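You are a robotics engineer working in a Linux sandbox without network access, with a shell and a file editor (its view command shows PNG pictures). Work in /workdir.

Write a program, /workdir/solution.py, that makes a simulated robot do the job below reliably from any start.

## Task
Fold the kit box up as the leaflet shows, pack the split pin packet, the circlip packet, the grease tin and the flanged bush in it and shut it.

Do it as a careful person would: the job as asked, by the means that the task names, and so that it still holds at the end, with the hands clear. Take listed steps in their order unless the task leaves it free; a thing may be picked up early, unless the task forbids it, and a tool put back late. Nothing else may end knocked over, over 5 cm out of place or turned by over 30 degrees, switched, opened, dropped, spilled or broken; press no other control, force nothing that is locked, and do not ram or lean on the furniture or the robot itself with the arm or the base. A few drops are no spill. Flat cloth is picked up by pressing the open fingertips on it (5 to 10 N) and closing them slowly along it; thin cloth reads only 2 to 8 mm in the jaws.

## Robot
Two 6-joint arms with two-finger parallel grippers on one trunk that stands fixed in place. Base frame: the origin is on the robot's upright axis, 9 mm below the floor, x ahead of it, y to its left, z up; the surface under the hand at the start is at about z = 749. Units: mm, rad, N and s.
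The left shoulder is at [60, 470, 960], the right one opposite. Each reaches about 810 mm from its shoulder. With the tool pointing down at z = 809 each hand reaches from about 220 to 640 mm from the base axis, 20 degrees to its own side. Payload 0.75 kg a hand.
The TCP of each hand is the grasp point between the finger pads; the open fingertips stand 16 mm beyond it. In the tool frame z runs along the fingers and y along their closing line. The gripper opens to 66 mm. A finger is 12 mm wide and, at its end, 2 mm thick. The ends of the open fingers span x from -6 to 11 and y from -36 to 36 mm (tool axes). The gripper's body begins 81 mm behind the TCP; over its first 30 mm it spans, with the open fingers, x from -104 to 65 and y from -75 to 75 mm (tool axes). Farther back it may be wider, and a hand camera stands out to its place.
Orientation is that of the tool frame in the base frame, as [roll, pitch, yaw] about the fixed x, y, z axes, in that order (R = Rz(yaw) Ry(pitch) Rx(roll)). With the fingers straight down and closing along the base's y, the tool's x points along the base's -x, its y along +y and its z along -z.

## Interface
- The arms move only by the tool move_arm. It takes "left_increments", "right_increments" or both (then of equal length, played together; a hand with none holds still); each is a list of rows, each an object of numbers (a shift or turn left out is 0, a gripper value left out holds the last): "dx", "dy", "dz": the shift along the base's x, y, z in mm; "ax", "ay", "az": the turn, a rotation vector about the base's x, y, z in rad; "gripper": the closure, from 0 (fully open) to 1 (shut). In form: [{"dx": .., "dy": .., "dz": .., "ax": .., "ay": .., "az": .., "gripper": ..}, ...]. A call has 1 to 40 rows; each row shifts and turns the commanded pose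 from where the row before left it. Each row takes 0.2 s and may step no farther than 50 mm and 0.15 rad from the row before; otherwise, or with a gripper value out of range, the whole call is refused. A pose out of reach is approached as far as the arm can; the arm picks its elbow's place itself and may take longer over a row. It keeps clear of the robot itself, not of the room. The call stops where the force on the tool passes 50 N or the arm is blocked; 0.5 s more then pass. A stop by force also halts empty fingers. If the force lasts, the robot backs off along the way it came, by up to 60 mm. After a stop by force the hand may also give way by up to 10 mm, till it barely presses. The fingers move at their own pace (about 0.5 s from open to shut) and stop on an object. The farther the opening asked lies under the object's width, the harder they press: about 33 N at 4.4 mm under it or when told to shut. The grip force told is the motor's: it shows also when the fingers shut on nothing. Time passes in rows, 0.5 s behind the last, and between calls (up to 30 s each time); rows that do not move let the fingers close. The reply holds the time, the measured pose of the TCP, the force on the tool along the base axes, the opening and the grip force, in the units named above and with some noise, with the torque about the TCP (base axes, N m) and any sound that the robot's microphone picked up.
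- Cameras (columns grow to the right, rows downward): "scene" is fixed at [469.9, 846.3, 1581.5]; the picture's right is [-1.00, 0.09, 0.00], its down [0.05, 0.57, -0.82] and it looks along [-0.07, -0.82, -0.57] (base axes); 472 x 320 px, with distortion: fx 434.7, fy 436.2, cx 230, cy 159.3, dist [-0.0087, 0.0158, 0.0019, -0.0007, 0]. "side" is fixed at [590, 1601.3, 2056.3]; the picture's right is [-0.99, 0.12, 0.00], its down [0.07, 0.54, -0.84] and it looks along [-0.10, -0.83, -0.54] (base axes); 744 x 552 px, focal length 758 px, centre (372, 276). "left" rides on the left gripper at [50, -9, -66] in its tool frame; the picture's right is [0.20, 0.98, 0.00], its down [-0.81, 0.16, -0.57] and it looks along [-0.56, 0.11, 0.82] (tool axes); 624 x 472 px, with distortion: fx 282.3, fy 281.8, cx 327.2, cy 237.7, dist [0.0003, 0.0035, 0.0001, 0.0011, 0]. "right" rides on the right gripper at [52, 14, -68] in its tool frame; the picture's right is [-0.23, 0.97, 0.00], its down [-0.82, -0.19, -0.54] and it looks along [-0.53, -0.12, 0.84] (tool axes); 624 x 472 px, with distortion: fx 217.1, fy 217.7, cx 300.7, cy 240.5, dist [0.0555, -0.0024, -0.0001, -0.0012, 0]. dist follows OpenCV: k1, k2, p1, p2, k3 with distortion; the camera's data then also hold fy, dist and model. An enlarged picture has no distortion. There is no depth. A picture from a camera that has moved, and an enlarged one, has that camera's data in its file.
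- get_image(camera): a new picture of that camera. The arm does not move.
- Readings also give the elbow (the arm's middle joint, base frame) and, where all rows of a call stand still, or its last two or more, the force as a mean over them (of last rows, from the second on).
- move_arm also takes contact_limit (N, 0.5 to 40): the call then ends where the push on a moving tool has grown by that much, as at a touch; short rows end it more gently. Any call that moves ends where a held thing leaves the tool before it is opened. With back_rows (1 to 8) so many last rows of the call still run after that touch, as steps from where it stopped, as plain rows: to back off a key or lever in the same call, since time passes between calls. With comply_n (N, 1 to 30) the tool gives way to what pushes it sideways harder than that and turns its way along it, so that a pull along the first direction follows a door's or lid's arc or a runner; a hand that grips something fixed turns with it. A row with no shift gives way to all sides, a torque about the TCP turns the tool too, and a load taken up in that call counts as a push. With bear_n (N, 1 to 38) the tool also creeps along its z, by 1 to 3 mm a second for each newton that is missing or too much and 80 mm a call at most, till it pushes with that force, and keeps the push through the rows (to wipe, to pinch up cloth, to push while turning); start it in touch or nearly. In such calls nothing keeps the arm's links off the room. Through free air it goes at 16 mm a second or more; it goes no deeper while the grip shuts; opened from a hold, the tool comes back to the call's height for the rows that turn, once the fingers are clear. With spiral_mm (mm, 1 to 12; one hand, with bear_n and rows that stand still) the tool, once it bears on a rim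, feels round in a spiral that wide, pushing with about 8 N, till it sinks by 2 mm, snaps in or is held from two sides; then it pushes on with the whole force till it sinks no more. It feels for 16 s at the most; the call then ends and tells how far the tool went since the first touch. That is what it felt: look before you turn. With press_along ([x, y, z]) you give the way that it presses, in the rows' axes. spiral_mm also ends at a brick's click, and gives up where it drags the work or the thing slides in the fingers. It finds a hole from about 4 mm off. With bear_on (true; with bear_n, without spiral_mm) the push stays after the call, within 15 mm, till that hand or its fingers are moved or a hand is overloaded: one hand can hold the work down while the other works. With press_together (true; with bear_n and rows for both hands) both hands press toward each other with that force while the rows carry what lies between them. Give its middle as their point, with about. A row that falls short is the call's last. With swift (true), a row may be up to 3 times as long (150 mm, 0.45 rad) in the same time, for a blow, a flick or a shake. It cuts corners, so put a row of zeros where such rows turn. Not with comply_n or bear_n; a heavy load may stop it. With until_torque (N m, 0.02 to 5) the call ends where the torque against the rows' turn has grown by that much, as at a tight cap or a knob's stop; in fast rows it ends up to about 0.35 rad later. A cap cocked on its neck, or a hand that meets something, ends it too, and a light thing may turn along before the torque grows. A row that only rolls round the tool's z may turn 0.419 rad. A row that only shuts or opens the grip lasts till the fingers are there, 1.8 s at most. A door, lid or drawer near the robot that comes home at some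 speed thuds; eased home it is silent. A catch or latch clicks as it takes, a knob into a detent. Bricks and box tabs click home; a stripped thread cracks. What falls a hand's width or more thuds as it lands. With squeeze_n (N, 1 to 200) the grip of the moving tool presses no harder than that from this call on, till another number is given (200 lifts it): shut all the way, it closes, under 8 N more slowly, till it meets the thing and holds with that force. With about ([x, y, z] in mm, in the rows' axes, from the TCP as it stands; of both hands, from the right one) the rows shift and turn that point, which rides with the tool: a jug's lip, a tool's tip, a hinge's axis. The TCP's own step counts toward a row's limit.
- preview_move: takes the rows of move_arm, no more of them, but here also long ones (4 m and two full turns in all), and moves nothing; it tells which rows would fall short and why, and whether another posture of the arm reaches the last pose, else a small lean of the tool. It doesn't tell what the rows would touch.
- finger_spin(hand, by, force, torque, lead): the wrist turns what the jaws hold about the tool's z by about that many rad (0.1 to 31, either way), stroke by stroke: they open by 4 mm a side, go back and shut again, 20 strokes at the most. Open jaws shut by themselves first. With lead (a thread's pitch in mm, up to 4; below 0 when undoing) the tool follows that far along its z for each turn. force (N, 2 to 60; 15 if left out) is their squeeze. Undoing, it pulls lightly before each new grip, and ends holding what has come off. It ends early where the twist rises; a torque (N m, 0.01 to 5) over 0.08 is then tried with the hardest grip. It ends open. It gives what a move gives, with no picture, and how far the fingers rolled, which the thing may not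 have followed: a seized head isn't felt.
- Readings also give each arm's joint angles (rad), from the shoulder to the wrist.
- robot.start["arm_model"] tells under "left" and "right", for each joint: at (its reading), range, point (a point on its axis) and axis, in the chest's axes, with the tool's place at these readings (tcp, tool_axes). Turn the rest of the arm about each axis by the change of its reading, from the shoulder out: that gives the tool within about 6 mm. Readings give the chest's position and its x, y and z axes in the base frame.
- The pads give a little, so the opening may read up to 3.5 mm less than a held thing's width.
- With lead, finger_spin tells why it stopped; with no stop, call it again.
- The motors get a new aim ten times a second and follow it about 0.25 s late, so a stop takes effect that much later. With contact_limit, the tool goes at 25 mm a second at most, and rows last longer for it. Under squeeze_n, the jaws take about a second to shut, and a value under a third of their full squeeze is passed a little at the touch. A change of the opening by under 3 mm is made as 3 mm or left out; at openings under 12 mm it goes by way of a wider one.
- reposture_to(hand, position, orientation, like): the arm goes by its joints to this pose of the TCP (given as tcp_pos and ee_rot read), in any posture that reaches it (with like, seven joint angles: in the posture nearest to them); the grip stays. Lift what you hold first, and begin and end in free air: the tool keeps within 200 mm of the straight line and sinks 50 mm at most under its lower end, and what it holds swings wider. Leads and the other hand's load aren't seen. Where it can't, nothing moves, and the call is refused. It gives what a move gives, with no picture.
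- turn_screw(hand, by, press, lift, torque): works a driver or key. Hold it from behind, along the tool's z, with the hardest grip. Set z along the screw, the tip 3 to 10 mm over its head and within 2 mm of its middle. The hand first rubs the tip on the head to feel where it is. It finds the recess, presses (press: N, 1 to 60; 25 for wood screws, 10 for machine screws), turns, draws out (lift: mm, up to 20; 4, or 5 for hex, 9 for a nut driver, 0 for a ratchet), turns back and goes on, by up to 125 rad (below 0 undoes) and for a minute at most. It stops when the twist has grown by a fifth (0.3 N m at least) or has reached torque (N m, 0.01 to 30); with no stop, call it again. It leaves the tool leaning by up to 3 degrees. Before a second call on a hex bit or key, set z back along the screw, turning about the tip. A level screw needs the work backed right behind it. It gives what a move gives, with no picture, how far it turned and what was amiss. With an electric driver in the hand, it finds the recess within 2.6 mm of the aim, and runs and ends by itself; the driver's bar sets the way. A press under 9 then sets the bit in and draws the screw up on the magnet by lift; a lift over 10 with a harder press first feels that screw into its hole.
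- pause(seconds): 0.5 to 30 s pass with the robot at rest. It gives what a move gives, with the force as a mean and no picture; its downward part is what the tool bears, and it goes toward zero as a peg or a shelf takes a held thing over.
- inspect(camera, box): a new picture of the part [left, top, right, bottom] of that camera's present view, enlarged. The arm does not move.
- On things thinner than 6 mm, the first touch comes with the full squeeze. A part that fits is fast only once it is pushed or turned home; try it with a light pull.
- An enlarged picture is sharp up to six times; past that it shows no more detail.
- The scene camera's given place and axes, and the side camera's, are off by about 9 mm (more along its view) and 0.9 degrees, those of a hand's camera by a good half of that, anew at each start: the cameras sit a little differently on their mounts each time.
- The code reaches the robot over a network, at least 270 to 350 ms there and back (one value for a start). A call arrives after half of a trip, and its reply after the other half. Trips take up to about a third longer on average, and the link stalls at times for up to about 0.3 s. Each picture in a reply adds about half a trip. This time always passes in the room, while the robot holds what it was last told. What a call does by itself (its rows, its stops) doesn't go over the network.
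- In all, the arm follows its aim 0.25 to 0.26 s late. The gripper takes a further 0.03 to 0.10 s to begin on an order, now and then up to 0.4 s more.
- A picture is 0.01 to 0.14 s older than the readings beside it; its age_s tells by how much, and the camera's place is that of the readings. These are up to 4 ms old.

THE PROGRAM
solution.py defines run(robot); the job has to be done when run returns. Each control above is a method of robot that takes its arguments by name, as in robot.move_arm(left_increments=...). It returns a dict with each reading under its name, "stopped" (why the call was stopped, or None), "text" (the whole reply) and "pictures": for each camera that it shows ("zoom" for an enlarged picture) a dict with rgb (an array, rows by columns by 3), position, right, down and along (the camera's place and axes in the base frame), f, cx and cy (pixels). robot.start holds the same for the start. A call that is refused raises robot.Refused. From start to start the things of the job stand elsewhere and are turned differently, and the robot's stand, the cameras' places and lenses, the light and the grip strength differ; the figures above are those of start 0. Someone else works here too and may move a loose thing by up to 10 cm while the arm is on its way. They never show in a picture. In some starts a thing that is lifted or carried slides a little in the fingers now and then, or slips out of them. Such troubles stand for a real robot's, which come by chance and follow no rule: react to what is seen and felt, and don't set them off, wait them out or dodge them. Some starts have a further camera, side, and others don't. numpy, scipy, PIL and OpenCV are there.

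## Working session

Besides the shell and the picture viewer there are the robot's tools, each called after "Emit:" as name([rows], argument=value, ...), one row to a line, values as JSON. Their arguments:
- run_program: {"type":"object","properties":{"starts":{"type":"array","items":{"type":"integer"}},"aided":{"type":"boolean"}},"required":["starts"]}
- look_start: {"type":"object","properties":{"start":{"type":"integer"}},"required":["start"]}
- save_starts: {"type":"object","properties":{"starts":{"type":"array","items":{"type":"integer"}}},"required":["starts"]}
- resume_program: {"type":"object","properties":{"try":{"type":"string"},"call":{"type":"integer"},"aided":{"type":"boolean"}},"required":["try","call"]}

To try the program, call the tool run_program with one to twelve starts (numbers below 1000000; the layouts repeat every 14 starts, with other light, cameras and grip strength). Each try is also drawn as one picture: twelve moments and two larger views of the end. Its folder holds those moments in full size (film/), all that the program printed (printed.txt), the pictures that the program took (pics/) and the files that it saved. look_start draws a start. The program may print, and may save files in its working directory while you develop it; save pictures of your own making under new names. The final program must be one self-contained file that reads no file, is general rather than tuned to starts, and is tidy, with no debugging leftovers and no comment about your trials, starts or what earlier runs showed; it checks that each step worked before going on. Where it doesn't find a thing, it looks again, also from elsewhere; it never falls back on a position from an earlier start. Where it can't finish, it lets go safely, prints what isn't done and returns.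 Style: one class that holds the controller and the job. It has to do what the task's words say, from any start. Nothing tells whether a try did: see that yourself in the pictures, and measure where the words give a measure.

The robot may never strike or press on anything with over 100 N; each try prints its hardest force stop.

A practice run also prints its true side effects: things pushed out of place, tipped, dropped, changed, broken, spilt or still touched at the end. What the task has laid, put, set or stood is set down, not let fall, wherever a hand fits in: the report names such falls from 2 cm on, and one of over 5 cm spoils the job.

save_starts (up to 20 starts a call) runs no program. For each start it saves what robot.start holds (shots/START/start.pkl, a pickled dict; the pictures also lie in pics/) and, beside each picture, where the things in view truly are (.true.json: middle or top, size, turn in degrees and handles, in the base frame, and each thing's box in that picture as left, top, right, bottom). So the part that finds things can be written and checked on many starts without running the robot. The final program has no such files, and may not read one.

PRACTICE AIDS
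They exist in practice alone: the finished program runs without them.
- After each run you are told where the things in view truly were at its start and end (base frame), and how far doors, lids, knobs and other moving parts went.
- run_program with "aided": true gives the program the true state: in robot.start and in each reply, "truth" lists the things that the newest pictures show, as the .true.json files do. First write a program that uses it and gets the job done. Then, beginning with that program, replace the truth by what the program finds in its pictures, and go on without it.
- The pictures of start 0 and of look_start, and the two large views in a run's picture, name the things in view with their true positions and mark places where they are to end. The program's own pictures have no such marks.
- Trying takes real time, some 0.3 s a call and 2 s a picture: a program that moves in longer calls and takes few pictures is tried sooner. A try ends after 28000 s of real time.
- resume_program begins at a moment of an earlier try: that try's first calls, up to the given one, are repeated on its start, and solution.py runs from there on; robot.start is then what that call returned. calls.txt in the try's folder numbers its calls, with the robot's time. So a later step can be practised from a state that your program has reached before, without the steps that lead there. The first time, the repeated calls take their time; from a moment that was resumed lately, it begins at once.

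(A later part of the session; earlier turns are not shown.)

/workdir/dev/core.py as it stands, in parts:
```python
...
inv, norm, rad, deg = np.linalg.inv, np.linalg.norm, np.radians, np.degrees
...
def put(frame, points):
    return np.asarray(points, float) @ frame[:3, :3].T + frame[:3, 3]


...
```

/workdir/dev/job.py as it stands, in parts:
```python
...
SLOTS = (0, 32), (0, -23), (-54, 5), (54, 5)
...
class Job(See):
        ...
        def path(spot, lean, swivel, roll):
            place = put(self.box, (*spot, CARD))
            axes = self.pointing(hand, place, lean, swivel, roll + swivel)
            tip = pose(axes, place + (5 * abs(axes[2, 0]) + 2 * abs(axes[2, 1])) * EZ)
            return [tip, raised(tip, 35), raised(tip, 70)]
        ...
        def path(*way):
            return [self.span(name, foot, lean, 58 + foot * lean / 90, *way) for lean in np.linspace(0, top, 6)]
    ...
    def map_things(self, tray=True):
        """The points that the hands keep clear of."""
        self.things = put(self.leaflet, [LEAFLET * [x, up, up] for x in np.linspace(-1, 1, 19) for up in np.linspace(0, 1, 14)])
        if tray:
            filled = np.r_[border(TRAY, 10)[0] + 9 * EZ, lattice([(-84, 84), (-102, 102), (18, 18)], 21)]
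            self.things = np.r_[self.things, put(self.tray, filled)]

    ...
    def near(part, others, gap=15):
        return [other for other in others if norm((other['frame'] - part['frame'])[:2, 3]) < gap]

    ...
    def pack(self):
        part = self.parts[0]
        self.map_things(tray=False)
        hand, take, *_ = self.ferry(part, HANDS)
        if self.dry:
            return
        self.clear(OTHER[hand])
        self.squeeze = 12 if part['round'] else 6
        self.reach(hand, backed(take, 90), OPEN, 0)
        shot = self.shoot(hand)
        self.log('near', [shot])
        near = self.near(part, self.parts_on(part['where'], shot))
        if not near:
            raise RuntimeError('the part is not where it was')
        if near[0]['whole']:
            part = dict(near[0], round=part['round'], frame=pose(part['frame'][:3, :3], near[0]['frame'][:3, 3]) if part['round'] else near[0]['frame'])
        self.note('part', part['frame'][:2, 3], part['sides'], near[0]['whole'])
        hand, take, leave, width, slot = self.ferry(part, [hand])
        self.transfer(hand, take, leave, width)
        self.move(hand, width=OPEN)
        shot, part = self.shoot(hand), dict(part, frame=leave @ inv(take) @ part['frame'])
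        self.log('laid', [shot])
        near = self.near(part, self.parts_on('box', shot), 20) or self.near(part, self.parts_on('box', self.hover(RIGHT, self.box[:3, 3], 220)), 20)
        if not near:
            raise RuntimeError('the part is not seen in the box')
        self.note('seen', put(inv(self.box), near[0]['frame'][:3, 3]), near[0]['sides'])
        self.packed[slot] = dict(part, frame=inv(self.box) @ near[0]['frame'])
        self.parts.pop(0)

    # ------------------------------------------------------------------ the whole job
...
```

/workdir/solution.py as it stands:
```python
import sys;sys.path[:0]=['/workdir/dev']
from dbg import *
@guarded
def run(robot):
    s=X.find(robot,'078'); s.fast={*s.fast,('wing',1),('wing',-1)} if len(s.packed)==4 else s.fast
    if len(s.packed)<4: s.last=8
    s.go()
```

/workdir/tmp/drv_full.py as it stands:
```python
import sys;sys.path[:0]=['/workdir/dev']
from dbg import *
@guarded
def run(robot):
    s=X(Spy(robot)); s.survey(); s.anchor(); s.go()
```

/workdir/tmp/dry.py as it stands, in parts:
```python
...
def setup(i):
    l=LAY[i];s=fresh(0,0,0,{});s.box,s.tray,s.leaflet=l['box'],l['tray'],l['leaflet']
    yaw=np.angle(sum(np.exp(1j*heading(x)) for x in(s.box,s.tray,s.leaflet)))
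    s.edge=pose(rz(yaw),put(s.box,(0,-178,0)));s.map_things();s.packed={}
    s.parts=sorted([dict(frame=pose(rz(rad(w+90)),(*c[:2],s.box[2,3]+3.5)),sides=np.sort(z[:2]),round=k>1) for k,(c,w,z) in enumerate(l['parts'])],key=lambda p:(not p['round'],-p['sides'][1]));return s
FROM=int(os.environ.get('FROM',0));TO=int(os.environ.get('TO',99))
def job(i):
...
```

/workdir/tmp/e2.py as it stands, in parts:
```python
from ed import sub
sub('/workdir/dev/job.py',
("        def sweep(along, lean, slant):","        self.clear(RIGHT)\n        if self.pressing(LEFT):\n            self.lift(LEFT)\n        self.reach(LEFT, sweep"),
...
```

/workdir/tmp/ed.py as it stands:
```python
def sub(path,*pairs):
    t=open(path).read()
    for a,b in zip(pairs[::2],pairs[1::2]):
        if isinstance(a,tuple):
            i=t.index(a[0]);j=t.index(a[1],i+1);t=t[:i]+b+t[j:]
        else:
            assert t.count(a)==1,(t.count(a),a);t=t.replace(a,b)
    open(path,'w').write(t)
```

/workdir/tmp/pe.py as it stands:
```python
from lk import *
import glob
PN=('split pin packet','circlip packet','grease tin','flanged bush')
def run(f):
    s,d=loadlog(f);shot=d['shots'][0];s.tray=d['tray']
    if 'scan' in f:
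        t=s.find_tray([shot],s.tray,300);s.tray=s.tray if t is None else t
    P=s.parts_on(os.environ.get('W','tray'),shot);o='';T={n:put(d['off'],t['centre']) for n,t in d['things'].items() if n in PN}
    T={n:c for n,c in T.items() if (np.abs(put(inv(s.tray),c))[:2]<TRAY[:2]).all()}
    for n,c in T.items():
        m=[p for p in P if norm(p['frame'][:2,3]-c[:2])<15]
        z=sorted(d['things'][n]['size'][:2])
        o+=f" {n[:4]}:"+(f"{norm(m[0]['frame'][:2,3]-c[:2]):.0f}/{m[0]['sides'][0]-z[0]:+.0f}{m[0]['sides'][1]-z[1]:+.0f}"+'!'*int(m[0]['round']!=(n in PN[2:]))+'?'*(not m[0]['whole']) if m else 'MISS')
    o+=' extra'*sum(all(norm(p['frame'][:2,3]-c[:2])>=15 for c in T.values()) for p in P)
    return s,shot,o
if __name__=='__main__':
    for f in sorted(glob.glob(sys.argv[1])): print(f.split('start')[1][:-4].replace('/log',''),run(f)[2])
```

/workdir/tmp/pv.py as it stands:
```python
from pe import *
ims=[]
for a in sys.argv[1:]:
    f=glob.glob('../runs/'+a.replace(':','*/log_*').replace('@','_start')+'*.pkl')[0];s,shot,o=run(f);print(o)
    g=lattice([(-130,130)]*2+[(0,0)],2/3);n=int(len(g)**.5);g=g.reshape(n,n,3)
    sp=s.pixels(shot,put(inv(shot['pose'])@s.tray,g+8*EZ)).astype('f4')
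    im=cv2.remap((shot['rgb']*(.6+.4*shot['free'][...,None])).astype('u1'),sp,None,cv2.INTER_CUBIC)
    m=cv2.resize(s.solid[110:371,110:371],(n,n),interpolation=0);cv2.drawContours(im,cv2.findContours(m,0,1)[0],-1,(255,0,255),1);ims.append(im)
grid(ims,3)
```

```bash
cd /workdir; python - <<'E'
import sys;sys.path.insert(0,'tmp')
from ed import sub
sub('dev/job.py',"""        part = self.parts[0]
        self.map_things(tray=False)
""","""        part = self.parts[0]
        if part['where'] == 'box' and self.attempt > 2:
            return self.count_in(part, min(set(range(len(SLOTS))) - set(self.packed),
                                           key=lambda slot: norm(put(self.box, (*SLOTS[slot], 0)) - part['frame'][:3, 3])))
        self.map_things(tray=False)
""",
"""        self.packed[slot] = dict(part, frame=inv(self.box) @ near[0]['frame'])
        self.parts.pop(0)
""","""        self.count_in(dict(part, frame=near[0]['frame']), slot)

    def count_in(self, part, slot):
        self.packed, self.parts = {**self.packed, slot: dict(part, frame=inv(self.box) @ part['frame'])}, self.parts[1:]
""")
E
cd tmp; FROM=11 TO=15 timeout 500 python dry.py 2>&1 | tail -14 | cut -c1-150; cd ..; sed -n 400,443p dev/core.py; sed -n '/def find_blank/,$p' dev/core.py
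```

```text
    if part['where'] == 'box' and self.attempt > 2:
       ~~~~^^^^^^^^^
KeyError: 'where'
"""

The above exception was the direct cause of the following exception:

Traceback (most recent call last):
  File "/workdir/tmp/dry.py", line 25, in <module>
    for o in p.imap(job,[int(a) for a in sys.argv[1:]] or range(14)): print(o,flush=True)
             ~~~~~~^^^^^^^^^^^^^^^^^^^^^^^^^^^^^^^^^^^^^^^^^^^^^^^^^
KeyError: 'where'
        return ([put(tool, (FINGER + width / 2 * EY) * [1, s, 1]) for s in (1, -1)]
                + [put(tool, list(itertools.product(*block))) for block in BLOCKS]
                + [np.r_[points[2] + BALL, points[3] + BALL], np.r_[points[1] + 1.6 * BALL, points[2] + BALL, crank + BALL]])

    def shoot(self, camera, about=None, radius=200):
        """A picture with its true camera pose and a mask of what the arms leave in sight."""
        if about is None:
            shot = dict(self.robot.get_image(camera=camera)['pictures'][camera])
        else:
            lens = self.lens[camera]
            centre = put(inv(self.fixed[camera]), about)
            middle, reach = self.pixels(lens, centre), lens['f'] * radius / centre[2] * np.array([1.25, .85])
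            size = 2 * np.array([lens['cx'], lens['cy']])
            frame = np.r_[np.clip(middle - reach, 0, size - 40), np.clip(middle + reach, 30, size - 10)]
            shot = dict(self.robot.inspect(camera=camera, box=[int(v) for v in frame])['pictures']['zoom'])
        shot['name'] = camera
        if camera in HANDS:
            shot['q'] = self.joints(camera)
            shot['pose'] = self.chain(camera, shot['q'] + self.zero[camera])[2] @ self.mount[camera]
        else:
            shot['pose'] = self.fixed[camera]
        image = shot['rgb'].astype('f4')
        shot['tan'] = cv2.GaussianBlur(image[..., 0] - image[..., 2], (0, 0), .8)
        shot['hue'] = cv2.GaussianBlur(shot['tan'] / (image.sum(2) + 60), (0, 0), 1.5)
        shot['light'] = np.log(cv2.GaussianBlur(image.sum(2), (0, 0), .7) + 30)
        hidden, lumps = np.zeros(image.shape[:2], 'u1'), [PLATFORM] * (camera not in HANDS)
        for hand in HANDS:
            lumps += self.hulls(hand, self.joints(hand), self.now[hand + '_gripper_width'])[:2 if hand == camera else None]
        for lump in lumps:
            lump = put(inv(shot['pose']), lump)
            if lump[:, 2].max() > 20:
                lump[:, 2] = np.maximum(lump[:, 2], 3)
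                corners = np.clip(self.pixels(shot, lump), -2e4, 2e4).astype('i4')
                cv2.fillConvexPoly(hidden, cv2.convexHull(corners), 1)
        hidden[[0, -1]] = hidden[:, [0, -1]] = 1
        shot['free'] = 1 - cv2.dilate(hidden, np.ones((9, 9))).astype('f4')
        return shot

    def seen_on(self, shot, layer, points):
        """A layer of a picture at points in the room, and whether they are in sight."""
        local = put(inv(shot['pose']), points)
        spots = self.pixels(shot, local)
        return sample(shot[layer], spots), (sample(shot['free'], spots) > .99) & (local[..., 2] > 0)

    def find_blank(self):
        """The flat blank's rough pose, from whichever camera shows it best."""
        _, flat, outward, _ = self.rims(dict(pose=pose(rx(np.pi), (0, 0, 5e3)), f=1), np.eye(4), self.fold)
        for waist in (None, .5, .9, .2):
            if waist is not None:
                self.swing('right', np.array([waist, -.2, 1.5, 0, 1.75, 0]))
            finds = []
            for camera in ('right', *self.fixed):
                shot = self.shoot(camera)
                finds.append((*self.search([shot], 'hue', .01, flat * [1, 1, 0] + BENCH * EZ, outward,
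                                           ((-100, 900), (-750, 500)), rad(np.arange(0, 360, 4)), 8), shot))
            for share, place, shot in sorted(finds, key=lambda find: -find[0]):
                self.box = place @ pose(place=BENCH * EZ)
                if share > .25 and self.align(shot, .06):
                    print('blank', shot['name'], round(share, 2))
                    return
        raise RuntimeError('the blank is not to be seen')

    def viewpoints(self, hand, count):
        """Postures that look at the blank and between them pin down the joints' zero errors."""
        random, middle = np.random.default_rng(0), put(self.box, (0, 40, 0))
        bearing = np.arctan2(*(middle - self.shoulder[hand])[1::-1])
        options = []
        for _ in range(4000):
            lean = turn((random.uniform(-.7, .7), random.uniform(-.9, .35), 0))
            tool = rz(bearing) @ lean @ rz(random.uniform(-1.7, 1.7)) @ ry(np.pi)
            sight = tool @ self.mount[hand][:3, :3] @ unit((0, -.35, 1))
            place = middle - sight * random.uniform(200, 340) - tool @ self.mount[hand][:3, 3]
            q = self.solve(hand, pose(tool, place), None)
            wrist = place - HAND * tool[:, 2]
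            if (q[2] > .55 and .45 < q[4] < 2 and abs(q[3]) < 1.3 and abs(q[5]) < 2 and sight[2] < -.6
                    and place[2] > middle[2] + 110 and min(place[0], wrist[0]) > 260
                    and put(inv(self.box), wrist)[1] < 200):
                axes, points, frame = self.chain(hand, q)
                eye = put(frame, self.mount[hand][:3, 3])
                axes, points = np.r_[axes, tool.T, [EZ]], np.r_[points, [eye] * 3, [middle]]
                slope = np.c_[np.r_[np.cross(axes, eye - points).T, 200 * axes.T] * .03,
                              np.r_[np.c_[tool, np.eye(3)], np.zeros((3, 6))] * 5]
                options.append((q, slope.T @ slope))
                if len(options) == 150:
                    break
        known, chosen = np.eye(16), []
        for _ in range(min(count, len(options))):
            q, gain = options.pop(int(np.argmax([np.linalg.slogdet(known + gain)[1] for _, gain in options])))
            known = known + gain
            chosen.append(q)
        return sorted(chosen, key=lambda q: q[5])

    def calibrate(self):
        """Finds the joints' zero errors, the cameras' seats and the blank's pose in one fit."""
        told, rough, views, shots = dict(self.mount), self.box, [], []
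        spread = np.r_[np.tile([.03, .015, .02, .05, .05, .05, .008, .008, .008, 4, 4, 4], 2), .1, 30, 30, 20]

        def unpack(x):
            x = x * spread
            for k, hand in enumerate(HANDS):
                own = x[12 * k:12 * k + 12]
                self.zero[hand], self.mount[hand] = own[:6], told[hand] @ pose(turn(own[6:9]), own[9:])
            self.box = rough @ pose(rz(x[24]), x[25:])

        def errors(x):
            unpack(x)
            parts = [x]
            for hand, q, seen, weight in views:
                gap = inv(self.box @ seen) @ self.chain(hand, q + self.zero[hand])[2] @ self.mount[hand]
                parts.append(weight @ np.r_[200 * turn_of(gap[:3, :3]), gap[:3, 3]])
            return np.concatenate(parts)

        x = np.zeros(len(spread))
        for hand in ('right', 'left'):
            for q in self.viewpoints(hand, 9):
                self.swing(hand, q, width=OPEN)
                self.wait(.5)
                shot = self.shoot(hand)
                shots.append(shot)
                if self.align(shot, np.interp(sum(view[0] == hand for view in views), (0, 1, 3, 4), (.22, .14, .14, .05))):
                    views.append((hand, shot['q'], inv(self.box) @ shot['pose'], shot['weight']))
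                    x = least_squares(errors, x, loss='soft_l1', f_scale=2, max_nfev=15).x
                    unpack(x)
            self.park(hand)
        rest = errors(x)[len(x):].reshape(-1, 6)
        print('calibration', len(views), np.round(norm(rest, axis=1), 1))
        for camera in self.fixed:
            shot = self.shoot(camera, put(self.box, (0, 50, 0)), 240)
            if self.align(shot, .04):
                self.fixed[camera] = shot['pose']
            else:
                print('no fit', camera)
        return shots
```

```bash
cd /workdir/tmp; sed -i "s/round=k>1)/round=k>1,where='tray')/" dry.py; FROM=11 TO=15 timeout 500 python dry.py 2>&1 | tail -14 | cut -c1-150;  FROM=6 TO=8 timeout 500 python dry.py 2>&1 | tail -14 | cut -c1-150
```

```text
0 (269,-138,-136): pp9r pp18r pp3l ->(350,-140,-135)[1]!8 pp7r 10s
1 (300,-205,-140): pp9r pp18r pp7r pp7r 5s
2 (290,-85,-145): pp12l pp11l pp12l pp4l 3s
3 (308,-150,-95): pp18r pp13r pp5l pp3r 5s
4 (301,-158,-121): pp5l pp12r ->(302,-152,-140)[1] pp6l pp2r 9s
5 (402,-77,-121): pp7l pp2l pp11l ->(386,-68,-140)[5] pp6l 10s
6 (302,-199,-142): pp17r pp12r pp7r pp7r 6s
7 (355,-266,-106): pp17r pp18r pp4r pp7r 5s
8 (341,-181,-128): pp16r ->(326,-140,-135)[3] pp5l pp7l pp9r 7s
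9 (357,-153,-129): ->(338,-128,-130)[4] pp4l pp5l pp1l pp7r 12s
10 (372,-288,-97): pp13r pp18r pp6r pp6r 5s
11 (343,-208,-101): pp16r pp18r pp8r pp8r 5s
12 (314,-124,-106): pp8l pp1l pp8l pp0r 10s
13 (362,-285,-101): pp18r pp18r pp10r pp9r 5s
0 (269,-138,-136): ->(374,-188,-145)[1]!3 cfw6 lfw5 25s
1 (300,-205,-140): ->(362,-236,-150)[2] cfw5 ->(362,-236,-145)[1] lfw6 17s
2 (290,-85,-145): ->(362,-128,-150)[1] cfw7 lfw10 11s
3 (308,-150,-95): ->(350,-212,-160)[3] cfw5 lfw7 18s
4 (301,-158,-121): ->(362,-164,-150)[1] cfw6 lfw5 14s
5 (402,-77,-121): cfw4 lfw9 8s
6 (302,-199,-142): ->(422,-248,-115)[1]!11 cfw12 lfw8 7s
7 (355,-266,-106): ->(374,-308,-145)[5] cfw3 ->(374,-236,-115)[9] lfw0 55s
8 (341,-181,-128): ->(362,-188,-150)[2] cfw5 lfw4 15s
9 (357,-153,-129): ->(362,-152,-155)[1] cfw9 lfw7 7s
10 (372,-288,-97): ->(374,-272,-140)[4] cfw5 ->(338,-236,-160)[6] lfw3 85s
11 (343,-208,-101): ->(338,-296,-160)[4] cfw5 ->(338,-236,-160)[6] lfw1 74s
12 (314,-124,-106): ->(362,-164,-155)[3] cfw5 lfw7 19s
13 (362,-285,-101): ->(374,-308,-140)[3] cfw3 ->(386,-260,-115)[2] lfw5 38s
```

```bash
cd /workdir; cp tmp/drv_full.py solution.py
```

```text
(no output)
```

Emit:
run_program(starts=[154,156,157,158,160,161,163,164,165,167], aided=true)

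```text
start 154: the program ran to its end; ended at 1405 s after 664 calls; force stops 0; side effects: none; picture: runs/081_start154/film.png
truly, at the start (base frame, mm): kit box middle [269.0, -138.0, 750.0], turned -136.0 degrees; split pin packet middle [563.0, -13.0, 761.0], turned -57.0 degrees; kit box inside top [270.0, -139.0, 752.0], turned -136.0 degrees; circlip packet middle [510.0, -68.0, 761.0], turned -140.0 degrees; grease tin middle [493.0, 52.0, 761.0], turned -48.0 degrees; flanged bush middle [419.0, 29.0, 762.0], turned 90.0 degrees; kit box lid middle [399.0, -273.0, 750.0], turned to 0.0 degrees (shut 90.0, open 0.0); kit box lid flap middle [459.0, -336.0, 750.0], turned to 0.0 degrees (shut 90.0, open 0.0); kit box right lid wing middle [317.0, -355.0, 750.0], turned to 0.0 degrees (shut 90.0, open 0.0); kit box back wall middle [336.0, -207.0, 750.0], turned to -0.0 degrees (shut 90.0, open 0.0); kit box left lid wing middle [484.0, -195.0, 750.0], turned to 0.0 degrees (shut 90.0, open 0.0); kit box left front ear middle [292.0, 20.0, 750.0], turned to -0.0 degrees (shut 90.0, open 0.0); kit box right back ear middle [244.0, -294.0, 750.0], turned to 0.0 degrees (shut 90.0, open 0.0); kit box left back ear middle [426.0, -120.0, 750.0], turned to 0.0 degrees (shut 90.0, open 0.0); kit box left side middle [360.0, -51.0, 750.0], turned to 0.0 degrees (shut 90.0, open 0.0); service kit tray middle [506.0, 17.0, 755.0], turned -134.0 degrees
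truly, at the end (base frame, mm): kit box middle [314.0, -136.0, 750.0], turned -138.0 degrees; split pin packet middle [362.0, -109.0, 760.0], turned -43.0 degrees; kit box inside top [315.0, -137.0, 752.0], turned -138.0 degrees; circlip packet middle [267.0, -170.0, 760.0], turned -42.0 degrees; grease tin middle [334.0, -162.0, 760.0], turned 156.0 degrees; flanged bush middle [295.0, -120.0, 761.0], turned 145.0 degrees; kit box right back ear middle [304.0, -237.0, 775.0], turned to 89.4 degrees (shut 90.0, open 0.0); kit box back wall middle [362.0, -190.0, 775.0], turned to 87.4 degrees (shut 90.0, open 0.0); kit box right lid wing middle [245.0, -203.0, 781.0], turned to 93.3 degrees (shut 90.0, open 0.0); kit box leaflet middle [428.0, -633.0, 881.0], turned -146.0 degrees; kit box right side middle [238.0, -204.0, 775.0], turned to 89.2 degrees (shut 90.0, open 0.0); kit box lid middle [318.0, -141.0, 800.0], turned to 92.1 degrees (shut 90.0, open 0.0); kit box left back ear middle [415.0, -138.0, 775.0], turned to 89.4 degrees (shut 90.0, open 0.0); kit box wall top middle [268.0, -85.0, 800.0], turned to 83.6 degrees (shut 90.0, open 0.0); kit box lid flap middle [273.0, -91.0, 780.0], turned to 87.4 degrees (shut 90.0, open 0.0); kit box left lid wing middle [387.0, -76.0, 781.0], turned to 97.3 degrees (shut 90.0, open 0.0)
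truly, parts that move: kit box lid turns from 90 (shut) to 0 (open) degrees: 0 at the start, -0.7 to 92.1 on the way, 92.1 at the end; kit box lid flap turns from 90 (shut) to 0 (open) degrees: 0 at the start, 0 to 107.4 on the way, 87.4 at the end; kit box right lid wing turns from 90 (shut) to 0 (open) degrees: 0 at the start, 0 to 172 on the way, 93.3 at the end; kit box back wall turns from 90 (shut) to 0 (open) degrees: -0 at the start, -1.1 to 90.5 on the way, 87.4 at the end; kit box left lid wing turns from 90 (shut) to 0 (open) degrees: 0 at the start, 0 to 172 on the way, 97.3 at the end; kit box left front ear turns from 90 (shut) to 0 (open) degrees: -0 at the start, -3.7 to 137.8 on the way, 89.6 at the end; kit box right back ear turns from 90 (shut) to 0 (open) degrees: 0 at the start, -2.9 to 137.5 on the way, 89.4 at the end; kit box left back ear turns from 90 (shut) to 0 (open) degrees: 0 at the start, -3.8 to 138.2 on the way, 89.4 at the end
DONE {'Rbe': 89, 'back': 87, 'Rw': 93, 'Rs': 89, 'lid': 92, 'Lbe': 89, 'top': 84, 'flap': 87, 'Lw': 97}

start 156: the program ran to its end; ended at 1498 s after 742 calls; force stops 0; side effects: none; picture: runs/081_start156/film.png
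truly, at the start (base frame, mm): kit box middle [290.0, -85.0, 749.0], turned -145.0 degrees; split pin packet middle [536.0, 150.0, 761.0], turned 52.0 degrees; kit box inside top [291.0, -86.0, 751.0], turned -145.0 degrees; circlip packet middle [494.0, 91.0, 761.0], turned -48.0 degrees; grease tin middle [477.0, 223.0, 760.0], turned 92.0 degrees; flanged bush middle [405.0, 114.0, 760.0], turned 146.0 degrees; kit box front wall middle [234.0, -6.0, 749.0], turned to -0.0 degrees (shut 90.0, open 0.0); kit box wall top middle [218.0, 17.0, 749.0], turned to -0.0 degrees (shut 90.0, open 0.0); kit box back wall middle [345.0, -164.0, 749.0], turned to -0.0 degrees (shut 90.0, open 0.0); kit box right side middle [186.0, -157.0, 749.0], turned to 0.0 degrees (shut 90.0, open 0.0); kit box inner wall middle [202.0, 39.0, 749.0], turned to -0.0 degrees (shut 90.0, open 0.0); kit box left side middle [393.0, -12.0, 749.0], turned to 0.0 degrees (shut 90.0, open 0.0); service kit tray middle [470.0, 144.0, 754.0], turned -133.0 degrees; kit box left front ear middle [337.0, 67.0, 749.0], turned to -0.0 degrees (shut 90.0, open 0.0); kit box right back ear middle [242.0, -236.0, 749.0], turned to 0.0 degrees (shut 90.0, open 0.0); kit box left back ear middle [448.0, -91.0, 749.0], turned to 0.0 degrees (shut 90.0, open 0.0)
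truly, at the end (base frame, mm): kit box middle [322.0, -116.0, 749.0], turned -148.0 degrees; split pin packet middle [370.0, -91.0, 760.0], turned 123.0 degrees; kit box inside top [323.0, -117.0, 751.0], turned -148.0 degrees; circlip packet middle [280.0, -148.0, 760.0], turned -58.0 degrees; grease tin middle [310.0, -93.0, 760.0], turned -149.0 degrees; flanged bush middle [339.0, -150.0, 760.0], turned 42.0 degrees; kit box right back ear middle [295.0, -213.0, 774.0], turned to 89.4 degrees (shut 90.0, open 0.0); kit box back wall middle [360.0, -178.0, 774.0], turned to 87.4 degrees (shut 90.0, open 0.0); kit box right lid wing middle [242.0, -170.0, 780.0], turned to 93.1 degrees (shut 90.0, open 0.0); kit box leaflet middle [566.0, -570.0, 880.0], turned -136.0 degrees; kit box lid middle [326.0, -122.0, 798.0], turned to 92.6 degrees (shut 90.0, open 0.0); kit box right side middle [235.0, -169.0, 774.0], turned to 89.3 degrees (shut 90.0, open 0.0); service kit tray middle [470.0, 145.0, 754.0], turned -133.0 degrees; kit box left back ear middle [421.0, -135.0, 774.0], turned to 89.4 degrees (shut 90.0, open 0.0); kit box wall top middle [286.0, -58.0, 798.0], turned to 90.3 degrees (shut 90.0, open 0.0); kit box left lid wing middle [404.0, -70.0, 780.0], turned to 98.3 degrees (shut 90.0, open 0.0)
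truly, parts that move: kit box front wall turns from 90 (shut) to 0 (open) degrees: -0 at the start, -1.8 to 90.6 on the way, 89.4 at the end; kit box wall top turns from 90 (shut) to 0 (open) degrees: -0 at the start, -0 to 98.2 on the way, 90.3 at the end; kit box back wall turns from 90 (shut) to 0 (open) degrees: -0 at the start, -0.5 to 90.5 on the way, 87.4 at the end; kit box right side turns from 90 (shut) to 0 (open) degrees: 0 at the start, 0 to 135.6 on the way, 89.3 at the end; kit box inner wall turns from 90 (shut) to 0 (open) degrees: -0 at the start, -0 to 109.9 on the way, 88.9 at the end; kit box left side turns from 90 (shut) to 0 (open) degrees: 0 at the start, 0 to 137.7 on the way, 89.3 at the end; kit box left front ear turns from 90 (shut) to 0 (open) degrees: -0 at the start, -4.5 to 135 on the way, 89.6 at the end; kit box right back ear turns from 90 (shut) to 0 (open) degrees: 0 at the start, -1.7 to 137.5 on the way, 89.4 at the end
DONE {'Rbe': 89, 'back': 87, 'Rw': 93, 'lid': 93, 'Rs': 89, 'Lbe': 89, 'top': 90, 'Lw': 98}

start 157: the program ran to its end; ended at 1458 s after 691 calls; force stops 0; side effects: none; picture: runs/081_start157/film.png
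truly, at the start (base frame, mm): kit box middle [308.0, -150.0, 736.0], turned -95.0 degrees; split pin packet middle [407.0, 177.0, 747.0], turned 70.0 degrees; kit box inside top [309.0, -150.0, 737.0], turned -95.0 degrees; circlip packet middle [417.0, 73.0, 747.0], turned -16.0 degrees; grease tin middle [333.0, 55.0, 747.0], turned -41.0 degrees; flanged bush middle [296.0, 137.0, 747.0], turned 53.0 degrees; service kit tray middle [354.0, 123.0, 741.0], turned -80.0 degrees; kit box back wall middle [404.0, -158.0, 736.0], turned to -0.0 degrees (shut 90.0, open 0.0); kit box right back ear middle [393.0, -283.0, 736.0], turned to 0.0 degrees (shut 90.0, open 0.0); kit box right side middle [297.0, -276.0, 736.0], turned to 0.0 degrees (shut 90.0, open 0.0); kit box lid middle [494.0, -165.0, 736.0], turned to -0.0 degrees (shut 90.0, open 0.0); kit box left back ear middle [413.0, -32.0, 736.0], turned to 0.0 degrees (shut 90.0, open 0.0); kit box left side middle [318.0, -24.0, 736.0], turned to 0.0 degrees (shut 90.0, open 0.0); kit box right lid wing middle [488.0, -281.0, 736.0], turned to 0.0 degrees (shut 90.0, open 0.0); kit box front wall middle [212.0, -142.0, 736.0], turned to -0.0 degrees (shut 90.0, open 0.0); kit box right front ear middle [200.0, -267.0, 736.0], turned to -0.0 degrees (shut 90.0, open 0.0)
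truly, at the end (base frame, mm): kit box middle [323.0, -135.0, 736.0], turned -147.0 degrees; split pin packet middle [368.0, -103.0, 746.0], turned -51.0 degrees; kit box inside top [324.0, -137.0, 737.0], turned -147.0 degrees; circlip packet middle [275.0, -164.0, 746.0], turned 122.0 degrees; grease tin middle [336.0, -165.0, 746.0], turned -109.0 degrees; flanged bush middle [311.0, -118.0, 746.0], turned -13.0 degrees; kit box right back ear middle [298.0, -233.0, 761.0], turned to 89.4 degrees (shut 90.0, open 0.0); kit box back wall middle [363.0, -196.0, 760.0], turned to 87.5 degrees (shut 90.0, open 0.0); kit box right lid wing middle [246.0, -190.0, 766.0], turned to 95.5 degrees (shut 90.0, open 0.0); kit box lid middle [327.0, -141.0, 784.0], turned to 93.0 degrees (shut 90.0, open 0.0); service kit tray middle [354.0, 123.0, 741.0], turned -80.0 degrees; kit box right side middle [238.0, -190.0, 760.0], turned to 89.3 degrees (shut 90.0, open 0.0); kit box left back ear middle [423.0, -153.0, 761.0], turned to 89.4 degrees (shut 90.0, open 0.0); kit box wall top middle [286.0, -77.0, 785.0], turned to 85.4 degrees (shut 90.0, open 0.0); kit box left lid wing middle [405.0, -88.0, 766.0], turned to 97.3 degrees (shut 90.0, open 0.0); kit box right front ear middle [225.0, -117.0, 761.0], turned to 89.6 degrees (shut 90.0, open 0.0)
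truly, parts that move: kit box back wall turns from 90 (shut) to 0 (open) degrees: -0 at the start, -0.8 to 90.5 on the way, 87.5 at the end; kit box right back ear turns from 90 (shut) to 0 (open) degrees: 0 at the start, -3.3 to 137.2 on the way, 89.4 at the end; kit box right side turns from 90 (shut) to 0 (open) degrees: 0 at the start, 0 to 136.8 on the way, 89.3 at the end; kit box lid turns from 90 (shut) to 0 (open) degrees: -0 at the start, -1.6 to 93 on the way, 93 at the end; kit box left back ear turns from 90 (shut) to 0 (open) degrees: 0 at the start, -3.5 to 138.2 on the way, 89.4 at the end; kit box left side turns from 90 (shut) to 0 (open) degrees: 0 at the start, 0 to 136.9 on the way, 89.3 at the end; kit box right lid wing turns from 90 (shut) to 0 (open) degrees: 0 at the start, 0 to 172 on the way, 95.5 at the end; kit box front wall turns from 90 (shut) to 0 (open) degrees: -0 at the start, -1.1 to 90.5 on the way, 89.4 at the end
DONE {'Rbe': 89, 'back': 88, 'Rw': 96, 'lid': 93, 'Rs': 89, 'Lbe': 89, 'top': 85, 'Lw': 97, 'Rfe': 90}

start 158: the program ran to its end; ended at 1457 s after 695 calls; force stops 0; side effects: none; picture: runs/081_start158/film.png
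truly, at the start (base frame, mm): kit box middle [301.0, -158.0, 740.0], turned -121.0 degrees; split pin packet middle [557.0, 77.0, 751.0], turned 38.0 degrees; kit box inside top [303.0, -159.0, 741.0], turned -121.0 degrees; circlip packet middle [501.0, 16.0, 751.0], turned -132.0 degrees; grease tin middle [454.0, 165.0, 751.0], turned 116.0 degrees; flanged bush middle [426.0, 80.0, 752.0], turned -53.0 degrees; kit box back wall middle [383.0, -209.0, 740.0], turned to -0.0 degrees (shut 90.0, open 0.0); kit box left back ear middle [449.0, -101.0, 740.0], turned to 0.0 degrees (shut 90.0, open 0.0); kit box left side middle [367.0, -51.0, 740.0], turned to 0.0 degrees (shut 90.0, open 0.0); kit box lid middle [461.0, -256.0, 740.0], turned to 0.0 degrees (shut 90.0, open 0.0); kit box left lid wing middle [524.0, -159.0, 740.0], turned to 0.0 degrees (shut 90.0, open 0.0); kit box front wall middle [219.0, -108.0, 740.0], turned to -0.0 degrees (shut 90.0, open 0.0); kit box right back ear middle [317.0, -316.0, 740.0], turned to 0.0 degrees (shut 90.0, open 0.0); kit box left front ear middle [284.0, 0.0, 740.0], turned to -0.0 degrees (shut 90.0, open 0.0); service kit tray middle [481.0, 81.0, 745.0], turned -135.0 degrees; kit box right side middle [235.0, -266.0, 740.0], turned to 0.0 degrees (shut 90.0, open 0.0)
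truly, at the end (base frame, mm): kit box middle [327.0, -139.0, 740.0], turned -150.0 degrees; split pin packet middle [280.0, -168.0, 750.0], turned -52.0 degrees; kit box inside top [328.0, -141.0, 741.0], turned -150.0 degrees; circlip packet middle [376.0, -120.0, 750.0], turned -67.0 degrees; grease tin middle [314.0, -114.0, 750.0], turned -172.0 degrees; flanged bush middle [342.0, -170.0, 751.0], turned -172.0 degrees; kit box right back ear middle [296.0, -236.0, 765.0], turned to 89.4 degrees (shut 90.0, open 0.0); kit box back wall middle [363.0, -203.0, 764.0], turned to 87.4 degrees (shut 90.0, open 0.0); kit box lid middle [331.0, -146.0, 790.0], turned to 91.6 degrees (shut 90.0, open 0.0); kit box right lid wing middle [246.0, -190.0, 771.0], turned to 94.3 degrees (shut 90.0, open 0.0); kit box right side middle [238.0, -190.0, 764.0], turned to 89.1 degrees (shut 90.0, open 0.0); kit box left back ear middle [425.0, -162.0, 765.0], turned to 89.4 degrees (shut 90.0, open 0.0); kit box leaflet middle [545.0, -606.0, 871.0], turned -139.0 degrees; kit box left lid wing middle [411.0, -96.0, 772.0], turned to 98.3 degrees (shut 90.0, open 0.0); kit box wall top middle [293.0, -80.0, 789.0], turned to 86.8 degrees (shut 90.0, open 0.0); kit box right front ear middle [230.0, -116.0, 765.0], turned to 89.6 degrees (shut 90.0, open 0.0)
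truly, parts that move: kit box back wall turns from 90 (shut) to 0 (open) degrees: -0 at the start, -0.8 to 87.4 on the way, 87.4 at the end; kit box left back ear turns from 90 (shut) to 0 (open) degrees: 0 at the start, -3.2 to 138 on the way, 89.4 at the end; kit box left side turns from 90 (shut) to 0 (open) degrees: 0 at the start, 0 to 136.7 on the way, 89.1 at the end; kit box lid turns from 90 (shut) to 0 (open) degrees: 0 at the start, -1.4 to 91.6 on the way, 91.6 at the end; kit box left lid wing turns from 90 (shut) to 0 (open) degrees: 0 at the start, 0 to 172 on the way, 98.3 at the end; kit box front wall turns from 90 (shut) to 0 (open) degrees: -0 at the start, -0.9 to 90.6 on the way, 89.4 at the end; kit box right back ear turns from 90 (shut) to 0 (open) degrees: 0 at the start, -2.5 to 137.5 on the way, 89.4 at the end; kit box left front ear turns from 90 (shut) to 0 (open) degrees: -0 at the start, -3 to 135.4 on the way, 89.6 at the end
DONE {'Rbe': 89, 'back': 87, 'lid': 92, 'Rw': 94, 'Rs': 89, 'Lbe': 89, 'Lw': 98, 'top': 87, 'Rfe': 90}

start 160: the program ran to its end; ended at 1564 s after 725 calls; force stops 0; side effects: none; picture: runs/081_start160/film.png
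truly, at the start (base frame, mm): kit box middle [302.0, -199.0, 747.0], turned -142.0 degrees; split pin packet middle [549.0, 12.0, 758.0], turned 42.0 degrees; kit box inside top [303.0, -200.0, 748.0], turned -142.0 degrees; circlip packet middle [476.0, -65.0, 758.0], turned 83.0 degrees; grease tin middle [420.0, 16.0, 758.0], turned 122.0 degrees; flanged bush middle [469.0, 54.0, 758.0], turned 75.0 degrees; kit box lid middle [417.0, -347.0, 747.0], turned to 0.0 degrees (shut 90.0, open 0.0); kit box left lid wing middle [510.0, -278.0, 747.0], turned to 0.0 degrees (shut 90.0, open 0.0); kit box back wall middle [361.0, -275.0, 747.0], turned to -0.0 degrees (shut 90.0, open 0.0); kit box lid flap middle [470.0, -415.0, 747.0], turned to 0.0 degrees (shut 90.0, open 0.0); kit box left back ear middle [461.0, -197.0, 747.0], turned to 0.0 degrees (shut 90.0, open 0.0); kit box right lid wing middle [328.0, -420.0, 747.0], turned to 0.0 degrees (shut 90.0, open 0.0); kit box left front ear middle [342.0, -44.0, 747.0], turned to -0.0 degrees (shut 90.0, open 0.0); kit box right back ear middle [261.0, -351.0, 747.0], turned to 0.0 degrees (shut 90.0, open 0.0); service kit tray middle [469.0, 11.0, 752.0], turned -135.0 degrees; kit box left side middle [402.0, -121.0, 747.0], turned to 0.0 degrees (shut 90.0, open 0.0)
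truly, at the end (base frame, mm): kit box middle [329.0, -227.0, 747.0], turned -131.0 degrees; split pin packet middle [366.0, -191.0, 757.0], turned -36.0 degrees; kit box inside top [331.0, -228.0, 748.0], turned -131.0 degrees; circlip packet middle [291.0, -268.0, 757.0], turned 145.0 degrees; grease tin middle [353.0, -249.0, 757.0], turned 35.0 degrees; flanged bush middle [309.0, -213.0, 757.0], turned 153.0 degrees; kit box right back ear middle [333.0, -328.0, 772.0], turned to 89.4 degrees (shut 90.0, open 0.0); kit box lid middle [335.0, -232.0, 795.0], turned to 93.1 degrees (shut 90.0, open 0.0); kit box right lid wing middle [270.0, -302.0, 777.0], turned to 94.5 degrees (shut 90.0, open 0.0); kit box back wall middle [384.0, -275.0, 772.0], turned to 87.5 degrees (shut 90.0, open 0.0); kit box right side middle [263.0, -304.0, 772.0], turned to 89.3 degrees (shut 90.0, open 0.0); kit box wall top middle [277.0, -182.0, 796.0], turned to 88.4 degrees (shut 90.0, open 0.0); kit box left back ear middle [430.0, -216.0, 772.0], turned to 89.4 degrees (shut 90.0, open 0.0); kit box right front ear middle [230.0, -237.0, 772.0], turned to 89.6 degrees (shut 90.0, open 0.0); kit box lid flap middle [284.0, -188.0, 774.0], turned to 86.5 degrees (shut 90.0, open 0.0); kit box inner wall middle [280.0, -185.0, 772.0], turned to 90.8 degrees (shut 90.0, open 0.0)
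truly, parts that move: kit box lid turns from 90 (shut) to 0 (open) degrees: 0 at the start, -1 to 93.1 on the way, 93.1 at the end; kit box left lid wing turns from 90 (shut) to 0 (open) degrees: 0 at the start, 0 to 172 on the way, 98.2 at the end; kit box back wall turns from 90 (shut) to 0 (open) degrees: -0 at the start, -0.9 to 90.5 on the way, 87.5 at the end; kit box lid flap turns from 90 (shut) to 0 (open) degrees: 0 at the start, 0 to 114.8 on the way, 86.5 at the end; kit box left back ear turns from 90 (shut) to 0 (open) degrees: 0 at the start, -3.7 to 137.9 on the way, 89.4 at the end; kit box right lid wing turns from 90 (shut) to 0 (open) degrees: 0 at the start, 0 to 172 on the way, 94.5 at the end; kit box left front ear turns from 90 (shut) to 0 (open) degrees: -0 at the start, -3.6 to 135.9 on the way, 89.6 at the end; kit box right back ear turns from 90 (shut) to 0 (open) degrees: 0 at the start, -3.4 to 138 on the way, 89.4 at the end
DONE {'Rbe': 89, 'lid': 93, 'Rw': 94, 'back': 88, 'Rs': 89, 'top': 88, 'Lbe': 89, 'Rfe': 90, 'flap': 86, 'inner': 91}

start 161: the program ran to its end; ended at 1321 s after 630 calls; force stops 1, the hardest at 51 N; side effects: none; picture: runs/081_start161/film.png
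truly, at the start (base frame, mm): kit box middle [355.0, -266.0, 735.0], turned -106.0 degrees; split pin packet middle [442.0, 47.0, 747.0], turned -49.0 degrees; kit box inside top [356.0, -266.0, 736.0], turned -106.0 degrees; circlip packet middle [422.0, -54.0, 746.0], turned -52.0 degrees; grease tin middle [349.0, 63.0, 746.0], turned 75.0 degrees; flanged bush middle [318.0, -21.0, 747.0], turned -143.0 degrees; kit box front wall middle [262.0, -239.0, 735.0], turned to -0.0 degrees (shut 90.0, open 0.0); kit box wall top middle [235.0, -232.0, 735.0], turned to -0.0 degrees (shut 90.0, open 0.0); kit box left side middle [389.0, -144.0, 735.0], turned to 0.0 degrees (shut 90.0, open 0.0); kit box back wall middle [447.0, -292.0, 735.0], turned to -0.0 degrees (shut 90.0, open 0.0); kit box inner wall middle [209.0, -224.0, 735.0], turned to -0.0 degrees (shut 90.0, open 0.0); kit box left front ear middle [295.0, -118.0, 735.0], turned to -0.0 degrees (shut 90.0, open 0.0); kit box right side middle [320.0, -387.0, 735.0], turned to 0.0 degrees (shut 90.0, open 0.0); kit box right front ear middle [227.0, -360.0, 735.0], turned to -0.0 degrees (shut 90.0, open 0.0); kit box left back ear middle [481.0, -170.0, 735.0], turned to 0.0 degrees (shut 90.0, open 0.0); service kit tray middle [393.0, 4.0, 740.0], turned -103.0 degrees
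truly, at the end (base frame, mm): kit box middle [265.0, -285.0, 735.0], turned -93.0 degrees; split pin packet middle [442.0, 47.0, 747.0], turned -49.0 degrees; kit box inside top [267.0, -285.0, 737.0], turned -93.0 degrees; circlip packet middle [422.0, -54.0, 746.0], turned -52.0 degrees; grease tin middle [349.0, 63.0, 746.0], turned 75.0 degrees; flanged bush middle [318.0, -21.0, 747.0], turned -143.0 degrees; kit box left lid wing middle [462.0, -181.0, 735.0], turned to 0.1 degrees (shut 90.0, open 0.0); kit box lid middle [452.0, -296.0, 735.0], turned to 0.0 degrees (shut 90.0, open 0.0); kit box left back ear middle [343.0, -214.0, 760.0], turned to 79.3 degrees (shut 90.0, open 0.0); kit box lid flap middle [539.0, -301.0, 735.0], turned to 0.3 degrees (shut 90.0, open 0.0); kit box back wall middle [361.0, -290.0, 735.0], turned to -0.0 degrees (shut 90.0, open 0.0); kit box left side middle [272.0, -183.0, 760.0], turned to 88.8 degrees (shut 90.0, open 0.0); kit box right lid wing middle [450.0, -390.0, 753.0], turned to 98.2 degrees (shut 90.0, open 0.0); service kit tray middle [393.0, 4.0, 740.0], turned -103.0 degrees; kit box right back ear middle [334.0, -364.0, 760.0], turned to 79.1 degrees (shut 90.0, open 0.0); kit box left front ear middle [201.0, -208.0, 760.0], turned to 89.6 degrees (shut 90.0, open 0.0)
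truly, parts that move: kit box front wall turns from 90 (shut) to 0 (open) degrees: -0 at the start, -0.1 to 93.2 on the way, 89.5 at the end; kit box wall top turns from 90 (shut) to 0 (open) degrees: -0 at the start, -0.2 to 81.6 on the way, 81.6 at the end; kit box left side turns from 90 (shut) to 0 (open) degrees: 0 at the start, 0 to 137.4 on the way, 88.8 at the end; kit box back wall turns from 90 (shut) to 0 (open) degrees: -0 at the start, -0.4 to 2 on the way, -0 at the end; kit box inner wall turns from 90 (shut) to 0 (open) degrees: -0 at the start, -0 to 118.5 on the way, 97.5 at the end; kit box left front ear turns from 90 (shut) to 0 (open) degrees: -0 at the start, -4.1 to 136.5 on the way, 89.6 at the end; kit box right side turns from 90 (shut) to 0 (open) degrees: 0 at the start, 0 to 136.3 on the way, 88.9 at the end; kit box right front ear turns from 90 (shut) to 0 (open) degrees: -0 at the start, -2.6 to 137.3 on the way, 89.6 at the end
lock the front wall: a move was stopped in row 14 (right hand): the force on the tool passed its limit at 51 N
lock the front wall: the tabs did not click
FAILED fold the left wing

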